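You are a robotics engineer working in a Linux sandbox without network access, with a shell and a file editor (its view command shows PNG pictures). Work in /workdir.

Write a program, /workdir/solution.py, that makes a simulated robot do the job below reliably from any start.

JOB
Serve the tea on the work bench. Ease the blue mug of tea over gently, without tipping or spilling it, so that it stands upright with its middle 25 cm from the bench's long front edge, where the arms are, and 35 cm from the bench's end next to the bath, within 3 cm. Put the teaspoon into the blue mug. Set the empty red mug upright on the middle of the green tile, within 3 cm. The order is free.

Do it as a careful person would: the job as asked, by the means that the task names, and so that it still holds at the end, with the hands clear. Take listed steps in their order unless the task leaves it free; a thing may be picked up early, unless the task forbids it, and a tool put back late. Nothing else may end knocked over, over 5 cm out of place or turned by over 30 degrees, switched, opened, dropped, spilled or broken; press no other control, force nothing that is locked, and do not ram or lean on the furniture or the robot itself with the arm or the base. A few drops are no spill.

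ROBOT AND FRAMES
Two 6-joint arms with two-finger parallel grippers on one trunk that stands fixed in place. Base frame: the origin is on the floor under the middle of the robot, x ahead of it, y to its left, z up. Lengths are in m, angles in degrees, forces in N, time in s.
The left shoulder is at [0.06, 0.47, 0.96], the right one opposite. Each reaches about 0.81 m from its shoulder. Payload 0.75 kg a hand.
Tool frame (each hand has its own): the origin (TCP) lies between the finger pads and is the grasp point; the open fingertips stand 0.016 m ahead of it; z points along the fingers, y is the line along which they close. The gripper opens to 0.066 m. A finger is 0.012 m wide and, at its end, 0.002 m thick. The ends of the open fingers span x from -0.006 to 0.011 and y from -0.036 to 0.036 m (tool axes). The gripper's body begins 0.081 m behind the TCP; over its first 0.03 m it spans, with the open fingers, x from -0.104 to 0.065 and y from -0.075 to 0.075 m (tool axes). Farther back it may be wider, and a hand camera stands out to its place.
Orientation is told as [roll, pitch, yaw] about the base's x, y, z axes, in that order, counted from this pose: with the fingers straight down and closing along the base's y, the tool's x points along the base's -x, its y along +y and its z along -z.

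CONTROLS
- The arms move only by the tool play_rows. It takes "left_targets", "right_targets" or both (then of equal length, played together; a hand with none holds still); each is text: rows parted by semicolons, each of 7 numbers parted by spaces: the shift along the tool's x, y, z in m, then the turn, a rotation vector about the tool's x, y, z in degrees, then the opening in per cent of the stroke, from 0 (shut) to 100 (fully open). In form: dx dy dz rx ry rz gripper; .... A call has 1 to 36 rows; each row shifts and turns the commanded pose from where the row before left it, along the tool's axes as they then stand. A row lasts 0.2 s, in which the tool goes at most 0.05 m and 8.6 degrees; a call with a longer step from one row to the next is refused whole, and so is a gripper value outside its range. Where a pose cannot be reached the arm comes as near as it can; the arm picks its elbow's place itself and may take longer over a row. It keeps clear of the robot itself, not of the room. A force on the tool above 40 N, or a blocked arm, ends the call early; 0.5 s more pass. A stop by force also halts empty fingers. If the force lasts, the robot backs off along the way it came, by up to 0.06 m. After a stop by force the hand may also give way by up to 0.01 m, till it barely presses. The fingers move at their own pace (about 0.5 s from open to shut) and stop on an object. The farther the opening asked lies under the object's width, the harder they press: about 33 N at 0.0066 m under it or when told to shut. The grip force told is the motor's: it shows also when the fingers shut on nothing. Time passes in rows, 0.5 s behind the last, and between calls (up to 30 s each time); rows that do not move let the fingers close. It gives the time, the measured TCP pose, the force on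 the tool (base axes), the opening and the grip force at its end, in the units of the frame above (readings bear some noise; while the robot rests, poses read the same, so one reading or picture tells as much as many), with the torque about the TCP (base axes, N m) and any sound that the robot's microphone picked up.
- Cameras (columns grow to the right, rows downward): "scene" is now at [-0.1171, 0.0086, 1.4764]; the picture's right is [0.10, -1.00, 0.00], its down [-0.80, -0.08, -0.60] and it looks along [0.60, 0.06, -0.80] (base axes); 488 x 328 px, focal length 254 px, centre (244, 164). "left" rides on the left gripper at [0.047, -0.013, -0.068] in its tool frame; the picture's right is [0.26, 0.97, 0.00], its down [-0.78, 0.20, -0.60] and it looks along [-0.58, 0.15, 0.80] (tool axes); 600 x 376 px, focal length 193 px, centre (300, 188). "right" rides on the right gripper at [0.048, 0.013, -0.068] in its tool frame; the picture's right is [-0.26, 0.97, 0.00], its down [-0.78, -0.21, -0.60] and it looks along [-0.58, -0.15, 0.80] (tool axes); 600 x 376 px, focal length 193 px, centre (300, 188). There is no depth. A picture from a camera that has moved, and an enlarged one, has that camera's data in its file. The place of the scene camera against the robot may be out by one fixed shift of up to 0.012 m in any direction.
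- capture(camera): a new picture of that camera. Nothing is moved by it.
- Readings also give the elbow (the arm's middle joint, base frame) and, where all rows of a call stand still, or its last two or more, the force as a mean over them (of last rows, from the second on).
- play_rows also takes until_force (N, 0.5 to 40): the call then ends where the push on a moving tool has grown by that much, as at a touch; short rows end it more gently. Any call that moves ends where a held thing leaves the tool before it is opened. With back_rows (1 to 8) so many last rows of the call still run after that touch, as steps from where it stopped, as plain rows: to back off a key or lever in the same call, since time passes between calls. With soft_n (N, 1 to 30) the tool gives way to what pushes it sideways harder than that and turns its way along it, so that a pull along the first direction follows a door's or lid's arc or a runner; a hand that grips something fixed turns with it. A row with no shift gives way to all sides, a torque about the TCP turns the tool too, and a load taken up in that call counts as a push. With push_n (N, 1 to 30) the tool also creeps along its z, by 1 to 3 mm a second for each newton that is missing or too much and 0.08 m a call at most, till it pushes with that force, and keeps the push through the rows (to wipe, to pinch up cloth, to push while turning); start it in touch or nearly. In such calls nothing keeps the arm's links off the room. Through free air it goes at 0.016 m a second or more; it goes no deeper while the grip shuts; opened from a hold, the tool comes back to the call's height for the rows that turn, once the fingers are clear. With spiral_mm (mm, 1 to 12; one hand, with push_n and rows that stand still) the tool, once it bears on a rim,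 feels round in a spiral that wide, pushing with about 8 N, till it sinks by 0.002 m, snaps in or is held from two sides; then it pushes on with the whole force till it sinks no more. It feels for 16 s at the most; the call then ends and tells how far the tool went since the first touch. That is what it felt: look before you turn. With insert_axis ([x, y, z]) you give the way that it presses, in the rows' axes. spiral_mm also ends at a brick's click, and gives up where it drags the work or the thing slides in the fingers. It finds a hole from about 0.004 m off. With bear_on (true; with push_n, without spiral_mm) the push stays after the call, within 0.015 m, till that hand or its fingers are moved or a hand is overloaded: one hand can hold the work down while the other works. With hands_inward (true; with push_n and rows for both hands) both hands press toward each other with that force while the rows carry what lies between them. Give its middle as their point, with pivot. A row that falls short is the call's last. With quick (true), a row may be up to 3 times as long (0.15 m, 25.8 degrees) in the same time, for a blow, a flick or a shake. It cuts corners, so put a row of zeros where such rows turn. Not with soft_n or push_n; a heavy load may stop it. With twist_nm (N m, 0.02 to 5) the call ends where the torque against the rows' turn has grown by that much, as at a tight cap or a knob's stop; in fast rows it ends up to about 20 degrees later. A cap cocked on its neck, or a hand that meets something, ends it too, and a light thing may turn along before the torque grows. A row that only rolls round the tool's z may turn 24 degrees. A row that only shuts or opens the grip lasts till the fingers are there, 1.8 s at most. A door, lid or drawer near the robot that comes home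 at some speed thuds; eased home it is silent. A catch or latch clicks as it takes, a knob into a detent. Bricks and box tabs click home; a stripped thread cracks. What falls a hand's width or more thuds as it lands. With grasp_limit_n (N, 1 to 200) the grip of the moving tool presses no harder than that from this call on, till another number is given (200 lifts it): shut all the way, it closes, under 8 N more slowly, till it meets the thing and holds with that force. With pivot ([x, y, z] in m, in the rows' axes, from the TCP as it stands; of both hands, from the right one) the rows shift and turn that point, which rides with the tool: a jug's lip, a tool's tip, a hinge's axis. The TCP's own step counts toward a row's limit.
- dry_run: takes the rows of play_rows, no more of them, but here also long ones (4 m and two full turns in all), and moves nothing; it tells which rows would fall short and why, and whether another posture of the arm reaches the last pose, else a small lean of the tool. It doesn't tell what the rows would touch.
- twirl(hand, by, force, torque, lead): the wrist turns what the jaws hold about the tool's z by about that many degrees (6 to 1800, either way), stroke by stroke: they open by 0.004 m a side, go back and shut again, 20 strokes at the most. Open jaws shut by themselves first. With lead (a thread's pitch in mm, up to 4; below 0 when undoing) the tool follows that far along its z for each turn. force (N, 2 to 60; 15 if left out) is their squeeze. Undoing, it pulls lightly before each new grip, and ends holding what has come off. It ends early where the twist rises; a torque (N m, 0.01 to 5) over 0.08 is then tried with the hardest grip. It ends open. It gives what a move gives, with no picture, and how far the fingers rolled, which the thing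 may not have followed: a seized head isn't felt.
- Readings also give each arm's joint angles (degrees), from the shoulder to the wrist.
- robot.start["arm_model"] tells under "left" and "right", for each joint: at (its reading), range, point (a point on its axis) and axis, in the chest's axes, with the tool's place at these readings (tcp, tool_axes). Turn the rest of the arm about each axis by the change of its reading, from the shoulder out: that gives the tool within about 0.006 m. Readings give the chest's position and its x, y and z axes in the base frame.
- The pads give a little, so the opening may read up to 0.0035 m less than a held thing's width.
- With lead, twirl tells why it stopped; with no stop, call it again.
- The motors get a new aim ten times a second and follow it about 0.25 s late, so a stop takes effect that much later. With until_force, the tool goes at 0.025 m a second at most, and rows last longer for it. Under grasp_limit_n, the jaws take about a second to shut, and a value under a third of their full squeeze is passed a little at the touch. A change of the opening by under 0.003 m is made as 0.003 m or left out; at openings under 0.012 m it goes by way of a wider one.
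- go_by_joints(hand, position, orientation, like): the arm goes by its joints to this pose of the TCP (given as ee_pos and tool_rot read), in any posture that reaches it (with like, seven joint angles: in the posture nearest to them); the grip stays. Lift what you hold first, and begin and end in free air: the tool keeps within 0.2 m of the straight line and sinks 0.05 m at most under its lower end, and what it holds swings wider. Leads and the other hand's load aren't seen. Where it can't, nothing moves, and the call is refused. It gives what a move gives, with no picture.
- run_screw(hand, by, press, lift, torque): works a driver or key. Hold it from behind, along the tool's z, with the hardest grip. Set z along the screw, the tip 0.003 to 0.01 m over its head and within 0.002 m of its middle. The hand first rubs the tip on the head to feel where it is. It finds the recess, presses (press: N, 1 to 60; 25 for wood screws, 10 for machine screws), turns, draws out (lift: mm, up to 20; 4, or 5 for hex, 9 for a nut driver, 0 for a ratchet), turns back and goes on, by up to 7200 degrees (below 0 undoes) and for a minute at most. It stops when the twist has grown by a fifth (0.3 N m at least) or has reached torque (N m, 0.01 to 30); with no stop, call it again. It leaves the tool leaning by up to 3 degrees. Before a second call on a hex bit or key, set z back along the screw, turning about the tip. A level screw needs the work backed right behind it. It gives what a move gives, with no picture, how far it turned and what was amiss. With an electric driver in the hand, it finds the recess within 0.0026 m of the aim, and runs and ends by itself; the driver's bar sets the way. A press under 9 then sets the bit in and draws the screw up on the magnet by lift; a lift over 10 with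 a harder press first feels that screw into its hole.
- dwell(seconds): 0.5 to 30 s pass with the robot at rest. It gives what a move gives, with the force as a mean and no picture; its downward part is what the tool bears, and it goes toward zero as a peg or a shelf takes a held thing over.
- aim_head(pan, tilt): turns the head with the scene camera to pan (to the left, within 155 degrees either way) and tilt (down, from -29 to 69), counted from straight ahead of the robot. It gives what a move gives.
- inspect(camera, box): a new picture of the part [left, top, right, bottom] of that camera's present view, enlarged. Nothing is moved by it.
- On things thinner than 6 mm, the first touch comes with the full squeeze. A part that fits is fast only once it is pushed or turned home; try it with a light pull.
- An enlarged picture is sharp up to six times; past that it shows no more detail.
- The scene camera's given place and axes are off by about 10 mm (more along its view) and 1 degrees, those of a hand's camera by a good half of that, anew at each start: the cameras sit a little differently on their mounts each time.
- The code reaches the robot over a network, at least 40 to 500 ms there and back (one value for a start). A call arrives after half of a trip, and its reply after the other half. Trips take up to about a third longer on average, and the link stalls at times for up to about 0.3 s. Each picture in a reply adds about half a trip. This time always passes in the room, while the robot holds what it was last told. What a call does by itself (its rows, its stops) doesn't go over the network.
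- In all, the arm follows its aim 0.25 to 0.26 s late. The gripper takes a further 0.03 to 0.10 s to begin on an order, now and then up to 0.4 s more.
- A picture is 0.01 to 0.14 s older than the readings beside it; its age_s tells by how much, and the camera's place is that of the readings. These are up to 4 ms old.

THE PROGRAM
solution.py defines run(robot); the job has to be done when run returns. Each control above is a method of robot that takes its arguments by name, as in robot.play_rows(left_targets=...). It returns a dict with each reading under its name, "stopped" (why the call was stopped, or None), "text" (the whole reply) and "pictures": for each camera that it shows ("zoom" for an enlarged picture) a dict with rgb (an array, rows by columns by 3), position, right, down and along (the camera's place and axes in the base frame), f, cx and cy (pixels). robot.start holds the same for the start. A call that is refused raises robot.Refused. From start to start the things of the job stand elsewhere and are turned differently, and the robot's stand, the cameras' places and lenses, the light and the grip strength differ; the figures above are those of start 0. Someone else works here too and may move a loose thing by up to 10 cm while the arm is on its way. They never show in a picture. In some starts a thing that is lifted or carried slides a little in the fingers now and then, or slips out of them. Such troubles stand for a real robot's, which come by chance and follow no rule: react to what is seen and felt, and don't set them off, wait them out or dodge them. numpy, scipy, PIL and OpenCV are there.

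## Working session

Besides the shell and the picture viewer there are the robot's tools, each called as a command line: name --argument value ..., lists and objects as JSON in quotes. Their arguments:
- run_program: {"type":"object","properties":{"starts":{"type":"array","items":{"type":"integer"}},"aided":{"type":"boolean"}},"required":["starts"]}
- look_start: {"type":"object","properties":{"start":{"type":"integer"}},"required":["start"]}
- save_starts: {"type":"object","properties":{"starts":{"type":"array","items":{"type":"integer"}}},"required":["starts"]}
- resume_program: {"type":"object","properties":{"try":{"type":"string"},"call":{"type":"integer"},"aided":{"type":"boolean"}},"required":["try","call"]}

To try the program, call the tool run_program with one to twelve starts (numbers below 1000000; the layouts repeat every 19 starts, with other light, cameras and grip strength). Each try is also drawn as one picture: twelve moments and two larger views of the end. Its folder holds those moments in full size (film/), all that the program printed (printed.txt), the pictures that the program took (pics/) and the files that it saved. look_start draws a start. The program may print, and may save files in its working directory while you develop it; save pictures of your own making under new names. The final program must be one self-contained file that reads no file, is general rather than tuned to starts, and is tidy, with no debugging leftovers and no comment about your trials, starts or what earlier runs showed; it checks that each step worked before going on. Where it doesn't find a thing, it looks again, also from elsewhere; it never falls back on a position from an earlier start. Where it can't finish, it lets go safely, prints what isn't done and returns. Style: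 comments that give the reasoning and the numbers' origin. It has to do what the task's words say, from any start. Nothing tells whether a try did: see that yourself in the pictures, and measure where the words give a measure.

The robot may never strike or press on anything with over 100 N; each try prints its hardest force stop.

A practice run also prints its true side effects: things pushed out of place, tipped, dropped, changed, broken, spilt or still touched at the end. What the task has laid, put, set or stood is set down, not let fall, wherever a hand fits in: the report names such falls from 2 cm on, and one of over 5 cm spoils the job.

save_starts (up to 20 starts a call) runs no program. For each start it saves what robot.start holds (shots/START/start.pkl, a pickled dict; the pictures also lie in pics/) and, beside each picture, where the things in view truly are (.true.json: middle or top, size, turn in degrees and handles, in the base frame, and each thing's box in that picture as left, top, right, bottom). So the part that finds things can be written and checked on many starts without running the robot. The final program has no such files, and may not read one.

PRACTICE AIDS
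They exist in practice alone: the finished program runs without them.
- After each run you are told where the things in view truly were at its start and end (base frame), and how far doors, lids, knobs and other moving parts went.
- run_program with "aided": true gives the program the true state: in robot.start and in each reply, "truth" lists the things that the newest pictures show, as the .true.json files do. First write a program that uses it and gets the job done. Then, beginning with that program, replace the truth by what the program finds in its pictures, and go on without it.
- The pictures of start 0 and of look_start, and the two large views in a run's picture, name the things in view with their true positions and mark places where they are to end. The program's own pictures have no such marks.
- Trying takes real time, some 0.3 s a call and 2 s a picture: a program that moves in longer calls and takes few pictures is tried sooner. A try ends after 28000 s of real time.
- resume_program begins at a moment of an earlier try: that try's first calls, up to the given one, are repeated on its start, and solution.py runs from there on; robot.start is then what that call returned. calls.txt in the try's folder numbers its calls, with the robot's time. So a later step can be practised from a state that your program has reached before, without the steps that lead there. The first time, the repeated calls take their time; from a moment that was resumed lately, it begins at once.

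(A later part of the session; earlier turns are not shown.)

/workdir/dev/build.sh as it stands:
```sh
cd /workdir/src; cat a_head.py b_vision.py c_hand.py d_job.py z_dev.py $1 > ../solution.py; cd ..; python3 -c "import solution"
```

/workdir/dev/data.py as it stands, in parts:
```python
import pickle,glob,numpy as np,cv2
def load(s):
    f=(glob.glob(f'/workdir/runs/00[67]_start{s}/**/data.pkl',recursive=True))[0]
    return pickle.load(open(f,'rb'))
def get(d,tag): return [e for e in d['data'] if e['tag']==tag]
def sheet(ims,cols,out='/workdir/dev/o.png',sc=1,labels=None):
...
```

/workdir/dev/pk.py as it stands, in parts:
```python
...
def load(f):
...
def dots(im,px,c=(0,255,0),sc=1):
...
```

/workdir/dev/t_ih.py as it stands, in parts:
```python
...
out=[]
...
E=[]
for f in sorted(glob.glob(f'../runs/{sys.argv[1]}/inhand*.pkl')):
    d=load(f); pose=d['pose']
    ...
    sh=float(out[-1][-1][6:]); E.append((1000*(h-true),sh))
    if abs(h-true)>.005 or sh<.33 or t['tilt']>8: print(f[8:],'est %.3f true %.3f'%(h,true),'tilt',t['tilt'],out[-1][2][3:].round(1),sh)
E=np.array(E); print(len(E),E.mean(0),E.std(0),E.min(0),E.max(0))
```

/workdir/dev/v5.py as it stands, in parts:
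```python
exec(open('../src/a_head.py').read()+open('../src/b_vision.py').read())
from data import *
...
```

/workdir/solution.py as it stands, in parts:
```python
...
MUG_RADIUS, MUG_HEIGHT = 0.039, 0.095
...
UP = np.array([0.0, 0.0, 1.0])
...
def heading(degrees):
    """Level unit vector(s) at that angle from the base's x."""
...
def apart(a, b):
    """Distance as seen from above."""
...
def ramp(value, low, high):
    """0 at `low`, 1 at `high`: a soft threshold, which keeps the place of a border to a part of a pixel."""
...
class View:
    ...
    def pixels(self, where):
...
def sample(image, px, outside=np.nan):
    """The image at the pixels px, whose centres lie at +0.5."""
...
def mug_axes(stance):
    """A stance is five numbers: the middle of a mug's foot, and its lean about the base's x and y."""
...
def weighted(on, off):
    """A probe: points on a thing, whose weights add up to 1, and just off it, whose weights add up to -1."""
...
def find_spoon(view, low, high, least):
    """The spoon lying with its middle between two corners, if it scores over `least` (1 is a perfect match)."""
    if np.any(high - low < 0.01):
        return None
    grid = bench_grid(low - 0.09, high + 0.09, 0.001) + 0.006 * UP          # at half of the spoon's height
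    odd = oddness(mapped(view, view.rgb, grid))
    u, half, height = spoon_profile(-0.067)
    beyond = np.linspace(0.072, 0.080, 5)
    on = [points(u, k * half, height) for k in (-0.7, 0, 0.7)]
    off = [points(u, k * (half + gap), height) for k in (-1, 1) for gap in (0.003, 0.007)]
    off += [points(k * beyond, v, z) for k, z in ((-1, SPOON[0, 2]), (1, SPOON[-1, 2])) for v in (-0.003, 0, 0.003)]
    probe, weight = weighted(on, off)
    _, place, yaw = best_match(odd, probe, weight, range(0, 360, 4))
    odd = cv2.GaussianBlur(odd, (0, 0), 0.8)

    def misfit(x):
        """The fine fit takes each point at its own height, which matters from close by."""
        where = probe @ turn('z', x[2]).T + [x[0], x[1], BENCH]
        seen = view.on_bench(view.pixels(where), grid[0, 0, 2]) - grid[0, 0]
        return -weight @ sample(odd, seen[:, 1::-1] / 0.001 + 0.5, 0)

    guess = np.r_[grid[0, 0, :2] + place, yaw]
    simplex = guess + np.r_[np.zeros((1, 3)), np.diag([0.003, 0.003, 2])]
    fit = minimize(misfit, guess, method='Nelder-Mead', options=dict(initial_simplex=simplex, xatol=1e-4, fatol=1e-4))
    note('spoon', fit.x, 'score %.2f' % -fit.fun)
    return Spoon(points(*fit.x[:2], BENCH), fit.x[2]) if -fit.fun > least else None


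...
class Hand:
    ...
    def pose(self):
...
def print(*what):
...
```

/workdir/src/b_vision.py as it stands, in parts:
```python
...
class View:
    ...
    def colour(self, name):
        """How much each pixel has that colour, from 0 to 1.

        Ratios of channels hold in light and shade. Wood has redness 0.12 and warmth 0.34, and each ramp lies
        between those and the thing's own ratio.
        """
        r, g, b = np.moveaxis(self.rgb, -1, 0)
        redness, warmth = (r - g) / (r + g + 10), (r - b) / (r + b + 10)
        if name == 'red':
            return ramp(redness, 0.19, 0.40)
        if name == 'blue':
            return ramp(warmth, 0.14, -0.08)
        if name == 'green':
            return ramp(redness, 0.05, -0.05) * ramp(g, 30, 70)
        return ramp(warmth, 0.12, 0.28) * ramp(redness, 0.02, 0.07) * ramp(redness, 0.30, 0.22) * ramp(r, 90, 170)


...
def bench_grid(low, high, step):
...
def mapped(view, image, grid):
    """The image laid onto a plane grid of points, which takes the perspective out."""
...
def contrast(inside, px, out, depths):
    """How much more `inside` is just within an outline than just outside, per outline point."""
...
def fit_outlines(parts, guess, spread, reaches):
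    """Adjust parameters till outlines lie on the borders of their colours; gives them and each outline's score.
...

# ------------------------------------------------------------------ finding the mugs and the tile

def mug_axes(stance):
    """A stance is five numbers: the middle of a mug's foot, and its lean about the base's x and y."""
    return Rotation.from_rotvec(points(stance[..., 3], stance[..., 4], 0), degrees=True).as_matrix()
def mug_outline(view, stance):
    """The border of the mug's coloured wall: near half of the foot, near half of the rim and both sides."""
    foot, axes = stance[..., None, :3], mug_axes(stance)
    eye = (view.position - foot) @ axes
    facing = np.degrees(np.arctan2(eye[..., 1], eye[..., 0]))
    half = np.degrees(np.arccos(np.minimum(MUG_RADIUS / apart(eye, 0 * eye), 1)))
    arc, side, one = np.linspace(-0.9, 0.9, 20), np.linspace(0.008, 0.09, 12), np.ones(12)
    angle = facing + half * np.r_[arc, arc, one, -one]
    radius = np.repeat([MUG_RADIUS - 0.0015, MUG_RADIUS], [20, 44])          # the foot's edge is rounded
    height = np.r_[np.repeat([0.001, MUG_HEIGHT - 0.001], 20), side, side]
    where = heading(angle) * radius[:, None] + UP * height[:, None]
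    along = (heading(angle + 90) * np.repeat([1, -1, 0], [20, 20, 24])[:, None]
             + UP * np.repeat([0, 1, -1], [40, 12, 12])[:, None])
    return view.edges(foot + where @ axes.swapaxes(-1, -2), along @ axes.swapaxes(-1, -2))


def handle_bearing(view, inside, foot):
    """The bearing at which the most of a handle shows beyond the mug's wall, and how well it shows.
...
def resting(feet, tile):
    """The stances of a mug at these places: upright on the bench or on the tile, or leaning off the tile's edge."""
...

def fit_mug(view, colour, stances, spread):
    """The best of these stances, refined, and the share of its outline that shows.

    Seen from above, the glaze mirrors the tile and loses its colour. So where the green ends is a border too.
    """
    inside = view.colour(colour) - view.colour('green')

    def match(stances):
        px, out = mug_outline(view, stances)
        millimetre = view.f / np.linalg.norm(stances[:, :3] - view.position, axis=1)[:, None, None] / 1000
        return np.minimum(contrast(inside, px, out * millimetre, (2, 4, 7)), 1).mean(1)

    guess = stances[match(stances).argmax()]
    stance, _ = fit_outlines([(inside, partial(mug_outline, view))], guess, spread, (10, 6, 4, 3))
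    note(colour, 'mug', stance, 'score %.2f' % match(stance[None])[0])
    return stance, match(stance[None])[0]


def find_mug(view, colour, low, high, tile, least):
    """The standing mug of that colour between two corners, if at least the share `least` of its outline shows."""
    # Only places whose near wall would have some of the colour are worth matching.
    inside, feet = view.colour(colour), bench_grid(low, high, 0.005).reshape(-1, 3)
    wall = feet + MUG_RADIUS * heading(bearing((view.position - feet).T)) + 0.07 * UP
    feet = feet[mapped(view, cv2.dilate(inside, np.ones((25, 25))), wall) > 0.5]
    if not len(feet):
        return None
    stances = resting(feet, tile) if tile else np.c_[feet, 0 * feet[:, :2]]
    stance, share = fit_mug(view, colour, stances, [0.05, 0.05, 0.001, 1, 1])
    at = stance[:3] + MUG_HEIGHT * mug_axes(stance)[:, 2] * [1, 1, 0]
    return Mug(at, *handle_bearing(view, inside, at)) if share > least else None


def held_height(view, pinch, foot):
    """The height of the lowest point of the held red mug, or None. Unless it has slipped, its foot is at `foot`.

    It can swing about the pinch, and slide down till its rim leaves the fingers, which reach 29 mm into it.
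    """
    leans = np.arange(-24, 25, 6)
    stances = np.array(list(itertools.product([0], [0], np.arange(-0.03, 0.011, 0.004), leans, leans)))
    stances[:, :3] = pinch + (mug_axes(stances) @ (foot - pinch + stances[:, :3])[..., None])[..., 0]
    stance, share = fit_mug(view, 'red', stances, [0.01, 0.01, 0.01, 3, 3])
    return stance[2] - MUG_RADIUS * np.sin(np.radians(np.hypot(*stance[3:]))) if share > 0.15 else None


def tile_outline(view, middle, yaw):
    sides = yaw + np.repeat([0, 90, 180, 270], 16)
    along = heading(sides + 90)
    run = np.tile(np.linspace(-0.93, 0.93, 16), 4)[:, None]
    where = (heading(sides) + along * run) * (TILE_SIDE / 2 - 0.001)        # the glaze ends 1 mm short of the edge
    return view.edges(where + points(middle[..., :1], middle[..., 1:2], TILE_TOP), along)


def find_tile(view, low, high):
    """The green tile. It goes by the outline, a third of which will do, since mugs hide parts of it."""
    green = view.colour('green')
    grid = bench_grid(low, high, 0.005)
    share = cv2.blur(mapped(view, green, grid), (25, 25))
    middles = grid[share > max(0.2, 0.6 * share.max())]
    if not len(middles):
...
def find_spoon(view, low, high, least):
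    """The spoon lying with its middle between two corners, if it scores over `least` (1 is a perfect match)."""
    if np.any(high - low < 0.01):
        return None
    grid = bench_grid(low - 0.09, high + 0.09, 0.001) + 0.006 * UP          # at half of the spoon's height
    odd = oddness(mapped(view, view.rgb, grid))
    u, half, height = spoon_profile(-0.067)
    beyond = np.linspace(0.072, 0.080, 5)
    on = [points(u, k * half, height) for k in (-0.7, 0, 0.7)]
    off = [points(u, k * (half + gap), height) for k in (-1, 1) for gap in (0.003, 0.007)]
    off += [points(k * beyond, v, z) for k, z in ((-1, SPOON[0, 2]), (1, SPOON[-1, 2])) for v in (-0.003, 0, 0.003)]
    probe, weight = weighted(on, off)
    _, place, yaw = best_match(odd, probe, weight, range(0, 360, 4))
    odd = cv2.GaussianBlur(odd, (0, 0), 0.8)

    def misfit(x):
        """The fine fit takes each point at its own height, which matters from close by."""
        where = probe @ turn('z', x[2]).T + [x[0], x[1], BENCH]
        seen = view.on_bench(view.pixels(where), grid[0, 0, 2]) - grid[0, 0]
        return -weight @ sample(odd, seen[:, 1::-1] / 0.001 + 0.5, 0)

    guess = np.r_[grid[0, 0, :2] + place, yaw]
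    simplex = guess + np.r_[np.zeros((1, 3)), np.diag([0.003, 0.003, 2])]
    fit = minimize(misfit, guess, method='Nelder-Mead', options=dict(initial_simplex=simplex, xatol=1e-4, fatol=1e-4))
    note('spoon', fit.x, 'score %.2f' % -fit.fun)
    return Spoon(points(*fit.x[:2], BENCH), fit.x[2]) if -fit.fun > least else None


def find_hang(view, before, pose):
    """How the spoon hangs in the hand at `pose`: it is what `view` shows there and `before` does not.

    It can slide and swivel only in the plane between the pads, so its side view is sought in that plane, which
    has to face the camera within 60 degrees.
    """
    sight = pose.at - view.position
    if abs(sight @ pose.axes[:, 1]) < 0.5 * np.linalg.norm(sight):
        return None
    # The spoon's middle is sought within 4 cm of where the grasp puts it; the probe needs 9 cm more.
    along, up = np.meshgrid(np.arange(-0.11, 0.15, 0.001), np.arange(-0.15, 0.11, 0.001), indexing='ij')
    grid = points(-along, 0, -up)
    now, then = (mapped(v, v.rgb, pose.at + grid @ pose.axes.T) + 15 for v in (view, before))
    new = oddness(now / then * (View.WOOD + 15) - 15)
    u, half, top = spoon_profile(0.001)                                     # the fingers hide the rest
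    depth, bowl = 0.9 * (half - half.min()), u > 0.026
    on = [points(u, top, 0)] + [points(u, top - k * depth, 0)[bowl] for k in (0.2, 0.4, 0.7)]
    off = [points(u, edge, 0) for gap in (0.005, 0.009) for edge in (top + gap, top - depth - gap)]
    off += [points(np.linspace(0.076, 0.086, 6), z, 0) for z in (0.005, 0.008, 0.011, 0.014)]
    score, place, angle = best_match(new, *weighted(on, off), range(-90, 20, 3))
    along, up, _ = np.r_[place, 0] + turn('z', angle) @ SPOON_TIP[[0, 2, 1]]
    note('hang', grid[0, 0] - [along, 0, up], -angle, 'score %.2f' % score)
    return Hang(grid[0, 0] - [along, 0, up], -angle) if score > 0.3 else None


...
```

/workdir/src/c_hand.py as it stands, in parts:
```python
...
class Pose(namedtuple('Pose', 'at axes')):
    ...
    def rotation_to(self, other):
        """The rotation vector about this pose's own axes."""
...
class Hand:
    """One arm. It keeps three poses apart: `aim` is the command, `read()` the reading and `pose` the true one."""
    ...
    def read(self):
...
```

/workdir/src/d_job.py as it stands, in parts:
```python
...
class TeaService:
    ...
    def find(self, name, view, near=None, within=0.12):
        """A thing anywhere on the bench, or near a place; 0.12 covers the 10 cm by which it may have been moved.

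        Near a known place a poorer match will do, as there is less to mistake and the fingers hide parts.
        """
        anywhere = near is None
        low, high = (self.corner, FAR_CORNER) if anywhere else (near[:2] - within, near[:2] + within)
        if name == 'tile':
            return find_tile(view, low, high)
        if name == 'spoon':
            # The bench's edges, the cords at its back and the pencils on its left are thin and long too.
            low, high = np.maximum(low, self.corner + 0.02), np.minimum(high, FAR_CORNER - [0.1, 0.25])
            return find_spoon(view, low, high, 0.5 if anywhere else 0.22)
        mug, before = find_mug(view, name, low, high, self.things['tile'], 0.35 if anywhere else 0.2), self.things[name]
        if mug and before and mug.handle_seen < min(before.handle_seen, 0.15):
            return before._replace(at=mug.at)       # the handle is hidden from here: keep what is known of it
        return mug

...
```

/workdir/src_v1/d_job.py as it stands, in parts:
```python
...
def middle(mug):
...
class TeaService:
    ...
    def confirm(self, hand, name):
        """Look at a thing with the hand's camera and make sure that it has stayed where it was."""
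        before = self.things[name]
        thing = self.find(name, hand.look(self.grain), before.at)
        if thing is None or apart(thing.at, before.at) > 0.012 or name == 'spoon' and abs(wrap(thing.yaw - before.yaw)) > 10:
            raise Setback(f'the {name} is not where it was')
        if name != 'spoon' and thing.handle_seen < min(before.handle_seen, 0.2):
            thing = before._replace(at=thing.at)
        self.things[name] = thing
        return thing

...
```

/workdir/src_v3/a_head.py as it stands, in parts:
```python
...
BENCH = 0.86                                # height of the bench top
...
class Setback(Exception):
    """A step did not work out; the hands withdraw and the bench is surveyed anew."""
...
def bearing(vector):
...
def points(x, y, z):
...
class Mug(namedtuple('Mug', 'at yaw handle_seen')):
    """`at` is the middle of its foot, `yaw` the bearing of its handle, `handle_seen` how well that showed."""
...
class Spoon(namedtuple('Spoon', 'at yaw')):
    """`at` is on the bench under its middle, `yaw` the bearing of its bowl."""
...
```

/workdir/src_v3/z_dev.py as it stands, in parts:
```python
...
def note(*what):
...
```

View /workdir/dev/o.png

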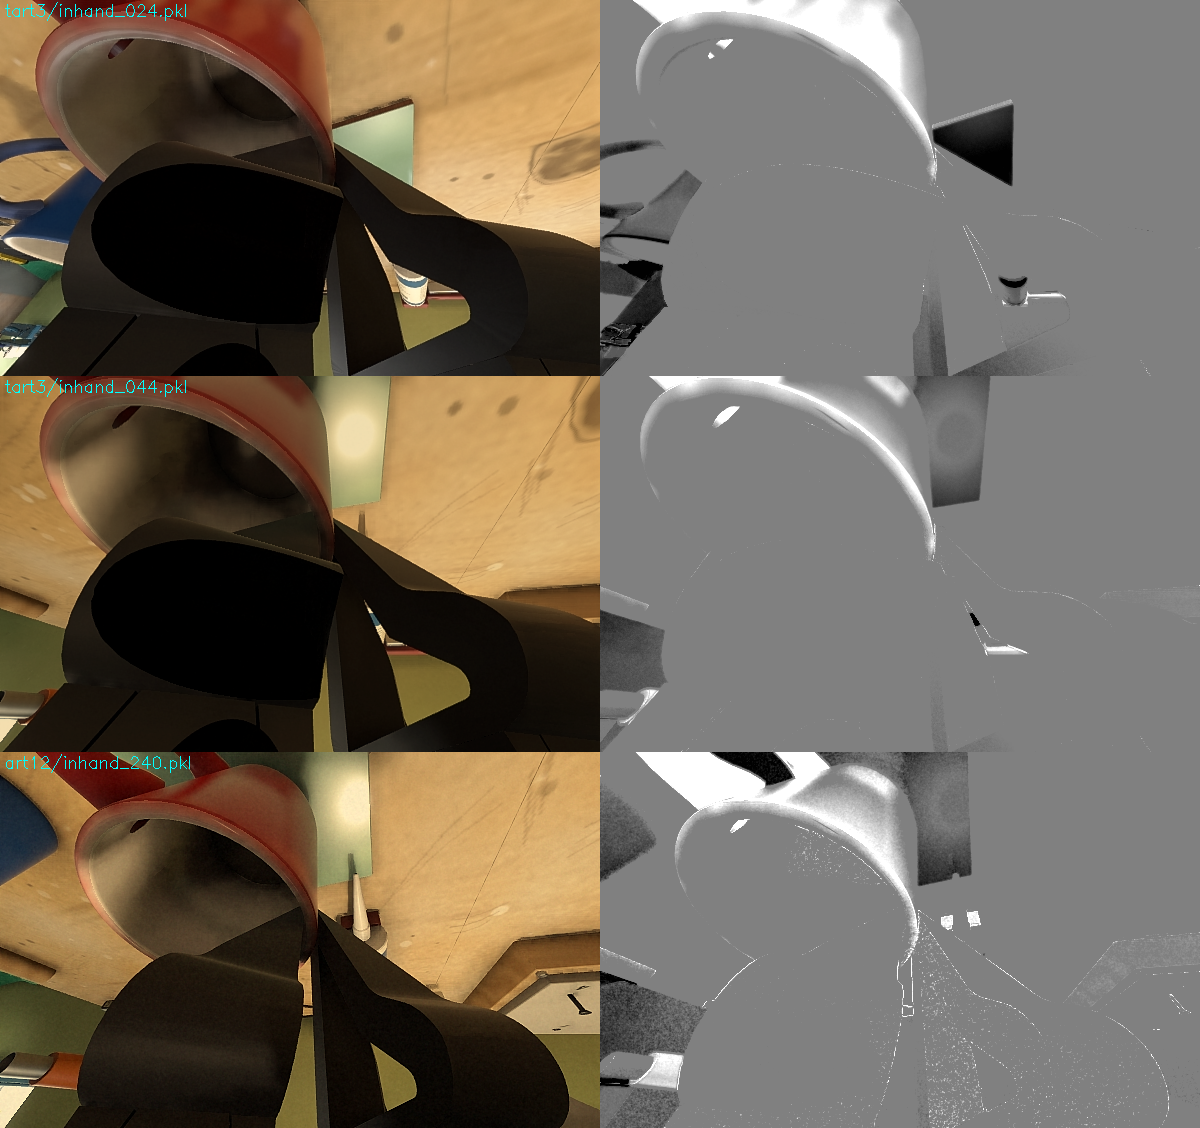

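```bash
cd /workdir/dev; cat > t_ih2.py <<'EOF'
from pk import *
from solution import *
import itertools
data=[]
for f in sorted(glob.glob(f'../runs/{sys.argv[1]}/inhand*.pkl')):
    d=load(f); pose=d['pose']
    t=min(d['truth'],key=lambda t:S.apart(np.array(t['centre']),pose.at))
    y=pose.axes[:,1]; side=np.sign((np.array(t['centre'])-pose.at)@y)
    foot=pose.at+side*y*S.RIM_RADIUS-0.082*S.UP
    data.append((f,d['view'],pose.at,foot,t['centre'][2]-0.0475-0.039*np.radians(t['tilt']),t['tilt']))
def held(view,pinch,foot,lo,hi,r1,z1,r2,blur,prior):
    r,g,b=np.moveaxis(view.rgb,-1,0)
    red=cv2.GaussianBlur(ramp((r-g)/(r+g+10),lo,hi),(0,0),blur)
    ring=heading(np.arange(0,360,6))
    probe,weight=weighted([r1*ring+z1*UP],[r2*ring+MUG_HEIGHT*UP])
    def placed(x,where): return pinch+(foot-pinch+x[...,None,:3]+where)@mug_axes(x).swapaxes(-1,-2)
    def misfit(x): return prior*np.sum((x[...,:2]/0.005)**2,-1)-sample(red,view.pixels(placed(x,probe)),0)@weight
    leans=np.arange(-24,25,4)
    xs=np.array(list(itertools.product([0],[0],np.arange(-0.03,0.011,0.003),leans,leans)))
    g=xs[misfit(xs).argmin()]
    fit=minimize(misfit,g,method='Nelder-Mead',options=dict(initial_simplex=g+np.r_[np.zeros((1,5)),np.diag([.002,.002,.002,2,2])],xatol=1e-2,fatol=1e-3))
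    return placed(fit.x,MUG_RADIUS*ring)[:,2].min(),-fit.fun,fit.x,view.pixels(placed(fit.x,probe))
for cfg in [(.19,.4,.0385,.094,.034,2,.01),(.14,.28,.0385,.094,.034,2,.01),(.14,.28,.0385,.094,.034,2,.003),(.14,.28,.038,.0945,.034,2,.003),(.14,.28,.039,.093,.034,2,.003),(.19,.4,.0385,.094,.034,2,.003)]:
    R=[held(*d[1:4],*cfg) for d in data]
    e=np.array([1000*(r[0]-d[4]) for r,d in zip(R,data)]); sh=np.array([r[1] for r in R])
    print(cfg,len(e),'err',np.percentile(e,[0,5,50,95,100]).round(1),'score',np.percentile(sh,[0,5,50]).round(2),[(d[5],round(x),r[2][3:].round().tolist()) for d,x,r in zip(data,e,R) if d[5]>8])
EOF
python3 t_ih2.py '023_*'
```

```text
(0.19, 0.4, 0.0385, 0.094, 0.034, 2, 0.01) 99 err [-35.4 -30.9 -27.8   0.5   2.1] score [0.27 0.28 0.31] [(17, -10, [38.0, 4.0])]
(0.14, 0.28, 0.0385, 0.094, 0.034, 2, 0.01) 99 err [-30.7 -29.8 -26.8   0.9   1.9] score [0.34 0.35 0.37] [(17, 0, [25.0, -12.0])]
(0.14, 0.28, 0.0385, 0.094, 0.034, 2, 0.003) 99 err [-30.7 -30.  -25.9   0.9   1.9] score [0.34 0.35 0.37] [(17, 0, [25.0, -12.0])]
(0.14, 0.28, 0.038, 0.0945, 0.034, 2, 0.003) 99 err [-30.4 -29.1  -0.6   2.    2.5] score [0.33 0.33 0.36] [(17, 0, [27.0, -11.0])]
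(0.14, 0.28, 0.039, 0.093, 0.034, 2, 0.003) 99 err [-31.8 -30.8 -27.8   1.1   2.7] score [0.36 0.37 0.4 ] [(17, 0, [24.0, -13.0])]
(0.19, 0.4, 0.0385, 0.094, 0.034, 2, 0.003) 99 err [-33.8 -30.7 -27.5   0.4   2.1] score [0.27 0.29 0.32] [(17, -8, [33.0, -0.0])]
```

```bash
cd /workdir/dev; cat >> t_ih2.py <<'EOF'
ims=[];lab=[]
cfg=(.14,.28,.038,.0945,.034,2,.003)
for d in data[::9]:
    r=held(*d[1:4],*cfg); im=u8(d[1]); dots(im,r[3]); ims.append(im); lab.append(d[0][-7:-4]+' %.0f %.2f '%(1000*(r[0]-d[4]),r[1])+str(r[2][3:].round()))
sheet(ims,3,labels=lab,sc=.7)
EOF
sed -i 's/^for cfg in \[.*\]:$/for cfg in []:/' t_ih2.py; python3 t_ih2.py '023_*'
```

```text
(no output)
```

View /workdir/dev/o.png

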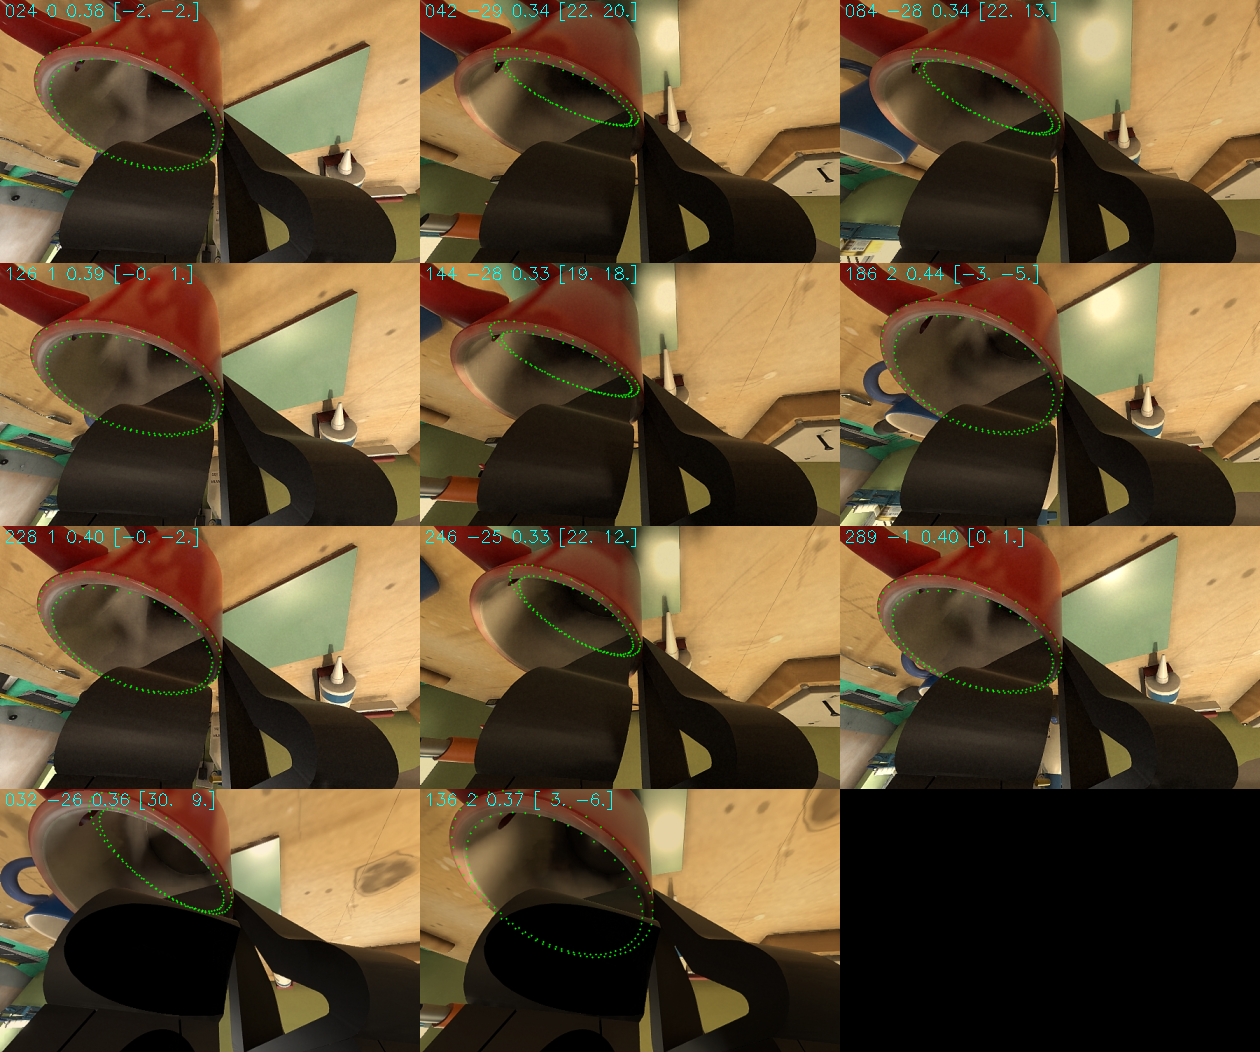

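```bash
cd /workdir/dev; python3 - <<'EOF'
s=open('t_ih2.py').read()
s=s.replace("    def misfit(x): return prior*np.sum((x[...,:2]/0.005)**2,-1)-sample(red,view.pixels(placed(x,probe)),0)@weight",
"""    def misfit(x):
        on,off=view.pixels(placed(x,r1*ring+z1*UP)),view.pixels(placed(x,r2*ring+MUG_HEIGHT*UP))
        length=apart(on,np.roll(on,1,-2))
        return prior*np.sum((x[...,:2]/0.005)**2,-1)-((sample(red,on,0)-sample(red,off,0))*length).sum(-1)/700""")
s=s.replace("for cfg in []:","for cfg in [(.19,.4,.0385,.094,.034,2,.003),(.14,.28,.0385,.094,.034,2,.01),(.14,.28,.0385,.094,.034,2,0),(.14,.28,.038,.0945,.034,2,.003),(.19,.4,.038,.0945,.034,2,.003),(.19,.4,.038,.095,.034,1,0),(.14,.28,.038,.095,.034,1,0)]:")
s=s[:s.index("ims=[];lab=[]\ncfg")]
open('t_ih2.py','w').write(s)
EOF
python3 t_ih2.py '023_*'
```

```text
(0.19, 0.4, 0.0385, 0.094, 0.034, 2, 0.003) 99 err [-2.  -1.1  1.8  6.5 16.6] score [0.36 0.41 0.44] [(17, 17, [7.0, -21.0])]
(0.14, 0.28, 0.0385, 0.094, 0.034, 2, 0.01) 99 err [-2.4 -1.   0.8  2.7 12.6] score [0.41 0.46 0.5 ] [(17, 13, [5.0, -17.0])]
(0.14, 0.28, 0.0385, 0.094, 0.034, 2, 0) 99 err [-2.5 -1.2  0.8  3.2 12.3] score [0.42 0.46 0.5 ] [(17, 12, [5.0, -15.0])]
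(0.14, 0.28, 0.038, 0.0945, 0.034, 2, 0.003) 99 err [-0.8 -0.5  1.   4.7 15.4] score [0.4  0.44 0.48] [(17, 15, [7.0, -20.0])]
(0.19, 0.4, 0.038, 0.0945, 0.034, 2, 0.003) 99 err [-4.  -0.4  1.8  6.6 17.1] score [0.35 0.4  0.43] [(17, 17, [7.0, -20.0])]
(0.19, 0.4, 0.038, 0.095, 0.034, 1, 0) 99 err [-1.4 -0.3  2.3  6.6 22.9] score [0.37 0.4  0.45] [(17, 23, [-7.0, -24.0])]
(0.14, 0.28, 0.038, 0.095, 0.034, 1, 0) 99 err [-2.3 -1.3  0.5  3.3 18.4] score [0.39 0.44 0.48] [(17, 18, [0.0, -24.0])]
```

```bash
cd /workdir; python3 - <<'EOF'
s=open('src/b_vision.py').read()
s=s.replace('''            return ramp(redness, 0.19, 0.40)
''','''            return ramp(redness, 0.19, 0.40)
        if name == 'pink':      # the red mug's rim, where the glaze thins out
            return ramp(redness, 0.14, 0.28)
''')
a=s.index("def fit_mug("); b=s.index("def tile_outline")
s=s[:a]+'''def find_mug(view, colour, low, high, tile, least):
    """The standing mug of that colour between two corners, if at least the share `least` of its outline shows.

    A mug that leans is given by the place under its rim, which is where it is taken.
    """
    inside = view.colour(colour)
    # Seen from above, the red glaze mirrors the tile and loses its colour; then it shows by where the green ends.
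    body = inside - view.colour('green') if colour == 'red' else inside

    def match(stances):
        px, out = mug_outline(view, stances)
        millimetre = view.f / np.linalg.norm(stances[:, :3] - view.position, axis=1)[:, None, None] / 1000
        return np.minimum(contrast(body, px, out * millimetre, (2, 4, 7)), 1).mean(1)

    # Only places whose near wall would have some of the colour are worth matching.
    feet = bench_grid(low, high, 0.005).reshape(-1, 3)
    wall = feet + MUG_RADIUS * heading(bearing((view.position - feet).T)) + 0.07 * UP
    feet = feet[mapped(view, cv2.dilate(inside, np.ones((25, 25))), wall) > 0.5]
    if not len(feet):
        return None
    stances = resting(feet, tile) if tile else np.c_[feet, 0 * feet[:, :2]]
    stance, _ = fit_outlines([(body, partial(mug_outline, view))], stances[match(stances).argmax()],
                             [0.05, 0.05, 0.001, 1, 1], (10, 6, 4, 3))
    at = stance[:3] + MUG_HEIGHT * mug_axes(stance)[:, 2] * [1, 1, 0]
    note(colour, 'mug', stance, 'score %.2f' % match(stance[None])[0], 'handle %.0f %.2f' % handle_bearing(view, inside, at))
    return Mug(at, *handle_bearing(view, inside, at)) if match(stance[None])[0] > least else None


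def held_height(view, pinch, foot):
    """The height of the held red mug's lowest point, or None. Unless the mug has slipped, its foot is at `foot`.

    It can swing about the pinch, and slide by the 30 mm that the fingers reach into it. Of all that the hand's
    camera sees of it, the rim shows best: a pink ring around a grey one, of which some 300 pixels are in sight.
    """
    pink, ring = cv2.GaussianBlur(view.colour('pink'), (0, 0), 2), heading(np.arange(0, 360, 6))

    def circle(slip, radius, height):
        return pinch + (foot - pinch + slip[..., None, :3] + radius * ring + height * UP) @ mug_axes(slip).mT

    def misfit(slip):
        on = view.pixels(circle(slip, MUG_RADIUS - 0.0005, MUG_HEIGHT - 0.001))
        off = view.pixels(circle(slip, MUG_RADIUS - 0.005, MUG_HEIGHT))
        return ((sample(pink, off, 0) - sample(pink, on, 0)) * apart(on, np.roll(on, 1, -2))).sum(-1)

    leans = np.arange(-24, 25, 4)
    slips = np.array(list(itertools.product([0], [0], np.arange(-0.03, 0.011, 0.003), leans, leans)))
    slip, least = polish(misfit, slips[misfit(slips).argmin()], [0.002, 0.002, 0.002, 2, 2])
    note('held', slip, 'score %.2f' % -least)
    return circle(slip, MUG_RADIUS, 0)[:, 2].min() if -least > 120 else None


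'''+s[b:]
s=s.replace('''

# ------------------------------------------------------------------ finding the mugs and the tile
''','''

def polish(misfit, guess, steps):
    """The parameters near a guess at which a misfit without a gradient is least, and that misfit."""
    simplex = guess + np.r_[np.zeros((1, len(steps))), np.diag(steps)]
    fit = minimize(misfit, guess, method='Nelder-Mead', options=dict(initial_simplex=simplex, xatol=1e-4, fatol=1e-4))
    return fit.x, fit.fun


# ------------------------------------------------------------------ finding the mugs and the tile
''')
a=s.index("    guess = np.r_[grid[0, 0, :2] + place, yaw]"); b=s.index("def find_hang")
s=s[:a]+'''    x, worst = polish(misfit, np.r_[grid[0, 0, :2] + place, yaw], [0.003, 0.003, 2])
    note('spoon', x, 'score %.2f' % -worst)
    return Spoon(points(*x[:2], BENCH), x[2]) if -worst > least else None


'''+s[b:]
s=s.replace(".mT",".swapaxes(-1, -2)")
# a fit is maximised, which reads better
s=s.replace('''def polish(misfit, guess, steps):
    """The parameters near a guess at which a misfit without a gradient is least, and that misfit."""
    simplex = guess + np.r_[np.zeros((1, len(steps))), np.diag(steps)]
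    fit = minimize(misfit, guess, method='Nelder-Mead', options=dict(initial_simplex=simplex, xatol=1e-4, fatol=1e-4))
    return fit.x, fit.fun
''','''def polish(score, guess, steps):
    """The parameters near a guess at which a score is highest, and that score."""
    options = dict(initial_simplex=guess + np.r_[np.zeros((1, len(steps))), np.diag(steps)], xatol=1e-4, fatol=1e-4)
    fit = minimize(lambda x: -score(x), guess, method='Nelder-Mead', options=options)
    return fit.x, -fit.fun
''')
s=s.replace('''    def misfit(slip):''','''    def in_sight(slip):''').replace("return ((sample(pink, off, 0) - sample(pink, on, 0))","return ((sample(pink, on, 0) - sample(pink, off, 0))")
s=s.replace('''    slip, least = polish(misfit, slips[misfit(slips).argmin()], [0.002, 0.002, 0.002, 2, 2])
    note('held', slip, 'score %.2f' % -least)
    return circle(slip, MUG_RADIUS, 0)[:, 2].min() if -least > 120 else None''','''    slip, length = polish(in_sight, slips[in_sight(slips).argmax()], [0.002, 0.002, 0.002, 2, 2])
    note('held', slip, 'score %.2f' % length)
    return circle(slip, MUG_RADIUS, 0)[:, 2].min() if length > 120 else None''')
s=s.replace("    def misfit(x):\n        \"\"\"The fine fit","    def match(x):\n        \"\"\"The fine fit").replace("        return -weight @ sample(odd, seen","        return weight @ sample(odd, seen")
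s=s.replace('''    x, worst = polish(misfit, np.r_[grid[0, 0, :2] + place, yaw], [0.003, 0.003, 2])
    note('spoon', x, 'score %.2f' % -worst)
    return Spoon(points(*x[:2], BENCH), x[2]) if -worst > least else None''','''    x, score = polish(match, np.r_[grid[0, 0, :2] + place, yaw], [0.003, 0.003, 2])
    note('spoon', x, 'score %.2f' % score)
    return Spoon(points(*x[:2], BENCH), x[2]) if score > least else None''')
s=s.replace('''    def circle(slip, radius, height):
        return pinch + (foot - pinch + slip[..., None, :3] + radius * ring + height * UP) @ mug_axes(slip).swapaxes(-1, -2)
''','''    def circle(slip, radius, height):
        from_pinch = foot - pinch + slip[..., None, :3] + radius * ring + height * UP
        return pinch + from_pinch @ mug_axes(slip).swapaxes(-1, -2)
''')
open('src/b_vision.py','w').write(s)
EOF
sh dev/build.sh; cd dev; sed -i 's/if abs(h-true)>.005 or sh<.33/if abs(h-true)>.005 or sh<200/; s/out\[-1\]\[2\]\[3:\]/out[-1][1][3:]/' t_ih.py; time python3 t_ih.py '023_*'; OMP_NUM_THREADS=1 python3 t_reg.py '01[3-8]_*' '023_*' | grep -v "018_start3/confirm_red\|survey_0.. 3\."
```

```text
023_start12/inhand_238.pkl est 0.871 true 0.859 tilt 17 [  5.1 -15.4] 291.07
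023_start12/inhand_242.pkl est 0.883 true 0.877 tilt 4 [  3.4 -19. ] 324.43
023_start3/inhand_044.pkl est 0.872 true 0.866 tilt 2 [  5.1 -11.1] 386.48
99 [  1.02132478 354.14383838] [ 1.85757003 27.31649595] [ -2.51670336 291.07      ] [ 12.31510705 420.53      ]
red True 190 diff [2.2 2.8 3.5 3.8] old [0.49   0.5505 0.71  ] new [0.65  0.68  0.835]
    017_start105/survey_046.pkl 3.6 0.73 0.86 [0.653 0.202 0.866] [0.65  0.202 0.867] False 16.0 16.0
    017_start105/survey_081.pkl 3.8 0.72 0.86 [0.653 0.202 0.866] [0.649 0.202 0.867] False 16.0 16.0
red False 216 diff [ 0.7  1.5 34.2 91.1] old [0.13   0.2175 0.45  ] new [0.25   0.3075 0.48  ]
    023_start3/confirm_red_092.pkl 75.8 0.19 0.27 [0.505 0.251 0.867] [0.556 0.195 0.867] [0.558 0.194 0.867] -82.0 -168.0
    023_start3/confirm_red_107.pkl 91.1 0.17 0.25 [0.493 0.261 0.867] [0.556 0.195 0.867] [0.558 0.195 0.867] -70.0 -170.0
blue True 190 diff [0.7 1.6 2.3 2.4] old [0.57 0.61 0.67] new [0.6  0.62 0.69]
blue False 135 diff [1.  1.8 2.2 2.5] old [0.34 0.4  0.79] new [0.36  0.417 0.81 ]
real	0m6.294s
user	0m5.925s
sys	0m0.642s
```

```bash
cd /workdir; sed -i 's/0.35 if anywhere else 0.2), self.things\[name\]/0.35 if anywhere else 0.15), self.things[name]/' src/d_job.py; python3 - <<'EOF'
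s=open('src/d_job.py').read()
s=s.replace("""        mug, before = find_mug(view, name, low, high, self.things['tile'], 0.35 if anywhere else 0.15), self.things[name]
""","""        before = self.things[name]
        mug = find_mug(view, name, low, high, self.things['tile'], 0.35 if anywhere else 0.15)
""")
open('src/d_job.py','w').write(s)
EOF
cd dev; python3 - <<'EOF'
import pickle,numpy as np
R=pickle.load(open('reg.pkl','rb'))
for name in ('red','blue'):
    r=sorted([x for x in R if x[1]==name and x[3] is not None and x[4] is not None and x[6]>.2],key=lambda x:(x[0].split('/')[0],x[0][-7:]))
    for kind in ((True,False),(False,False)):
        D=np.array([(np.linalg.norm((a[3]-b[3])[:2]),np.linalg.norm((a[4]-b[4])[:2])) for a,b in zip(r,r[1:]) if a[0].split('/')[0]==b[0].split('/')[0] and (a[2],b[2])==kind])*1000
        D=D[D[:,1]<15]
        print(name,kind,len(D),'old',np.percentile(D[:,0],[50,90,100]).round(1),'new',np.percentile(D[:,1],[50,90,100]).round(1))
EOF
```

```text
red (True, False) 64 old [2.9 3.7 6.3] new [1.2 1.5 2.1]
red (False, False) 147 old [ 0.8  1.9 92.6] new [0.5 1.5 7.4]
blue (True, False) 35 old [3.2 4.2 5.2] new [2.6 3.3 3.5]
blue (False, False) 100 old [1.2 3.6 5.9] new [2.  3.9 5.9]
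```

```bash
cd /workdir; python3 - <<'EOF'
s=open('src/b_vision.py').read()
s=s.replace('''    A mug that leans is given by the place under its rim, which is where it is taken.
''','''    The red mug may lean after a slip. It is taken by its rim, so it is given by the place under the rim's middle.
''')
s=s.replace('''    at = stance[:3] + MUG_HEIGHT * mug_axes(stance)[:, 2] * [1, 1, 0]
''','''    at = stance[:3] + (MUG_HEIGHT if colour == 'red' else 0) * mug_axes(stance)[:, 2] * [1, 1, 0]
''')
open('src/b_vision.py','w').write(s)
EOF
cat > dev/slip_test.py <<'EOF'

# dev: loosen the grip on the red mug for a moment, somewhere along the carry, in the first two carries
_follow, _set, _state = Hand.follow, TeaService.set_red, dict(on=False, n=0, carry=0)
def _f(self, aims, opening=None):
    if _state['on'] and self.opening == 0 and len(aims) == 7:
        _state['n'] += 1
        if _state['n'] == _state['at']:
            note('INJECT red drop')
            rows, last = [], self.aim
            for aim, p in zip(aims, _state['open']):
                rows.append(' '.join('%.5f' % v for v in (*(aim.at - last.at) @ last.axes, *last.rotation_to(aim), p))); last = aim
            self.reply = self.robot.play_rows(**{self.side + '_targets': ';'.join(rows)})
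            self.aim = self.read() if self.reply['stopped'] else last
            note('INJECTED', self.width, self.reply['stopped'])
            if self.reply['stopped']: raise Setback(self.reply['stopped'])
            return
    return _follow(self, aims, opening)
def _s(self, plan):
    rng = np.random.default_rng(int(1e4 * abs(self.robot.start['left_ee_pos'][0])) + _state['carry'])
    n = int(1.5 * apart(self.things['red'].at, plan.end) / 0.005 / 7)
    _state.update(on=_state['carry'] < 2, n=0, at=rng.integers(1, n + 2), open=[[22, 22, 0, 0, 0, 0, 0], [22, 22, 22, 0, 0, 0, 0], [14, 0, 0, 0, 0, 0, 0]][rng.integers(3)])
    try: _set(self, plan)
    finally:
        _state['carry'] += _state['n'] > 0; _state['on'] = False
Hand.follow, TeaService.set_red = _f, _s
TeaService.undone = lambda self, _u=TeaService.undone: [n for n in _u(self) if n == 'red']
_steps = TeaService.steps
TeaService.steps = lambda self: [s for s in _steps(self) if s[0] == 'red']
EOF
sh dev/build.sh ../dev/slip_test.py
```

```text
(no output)
```

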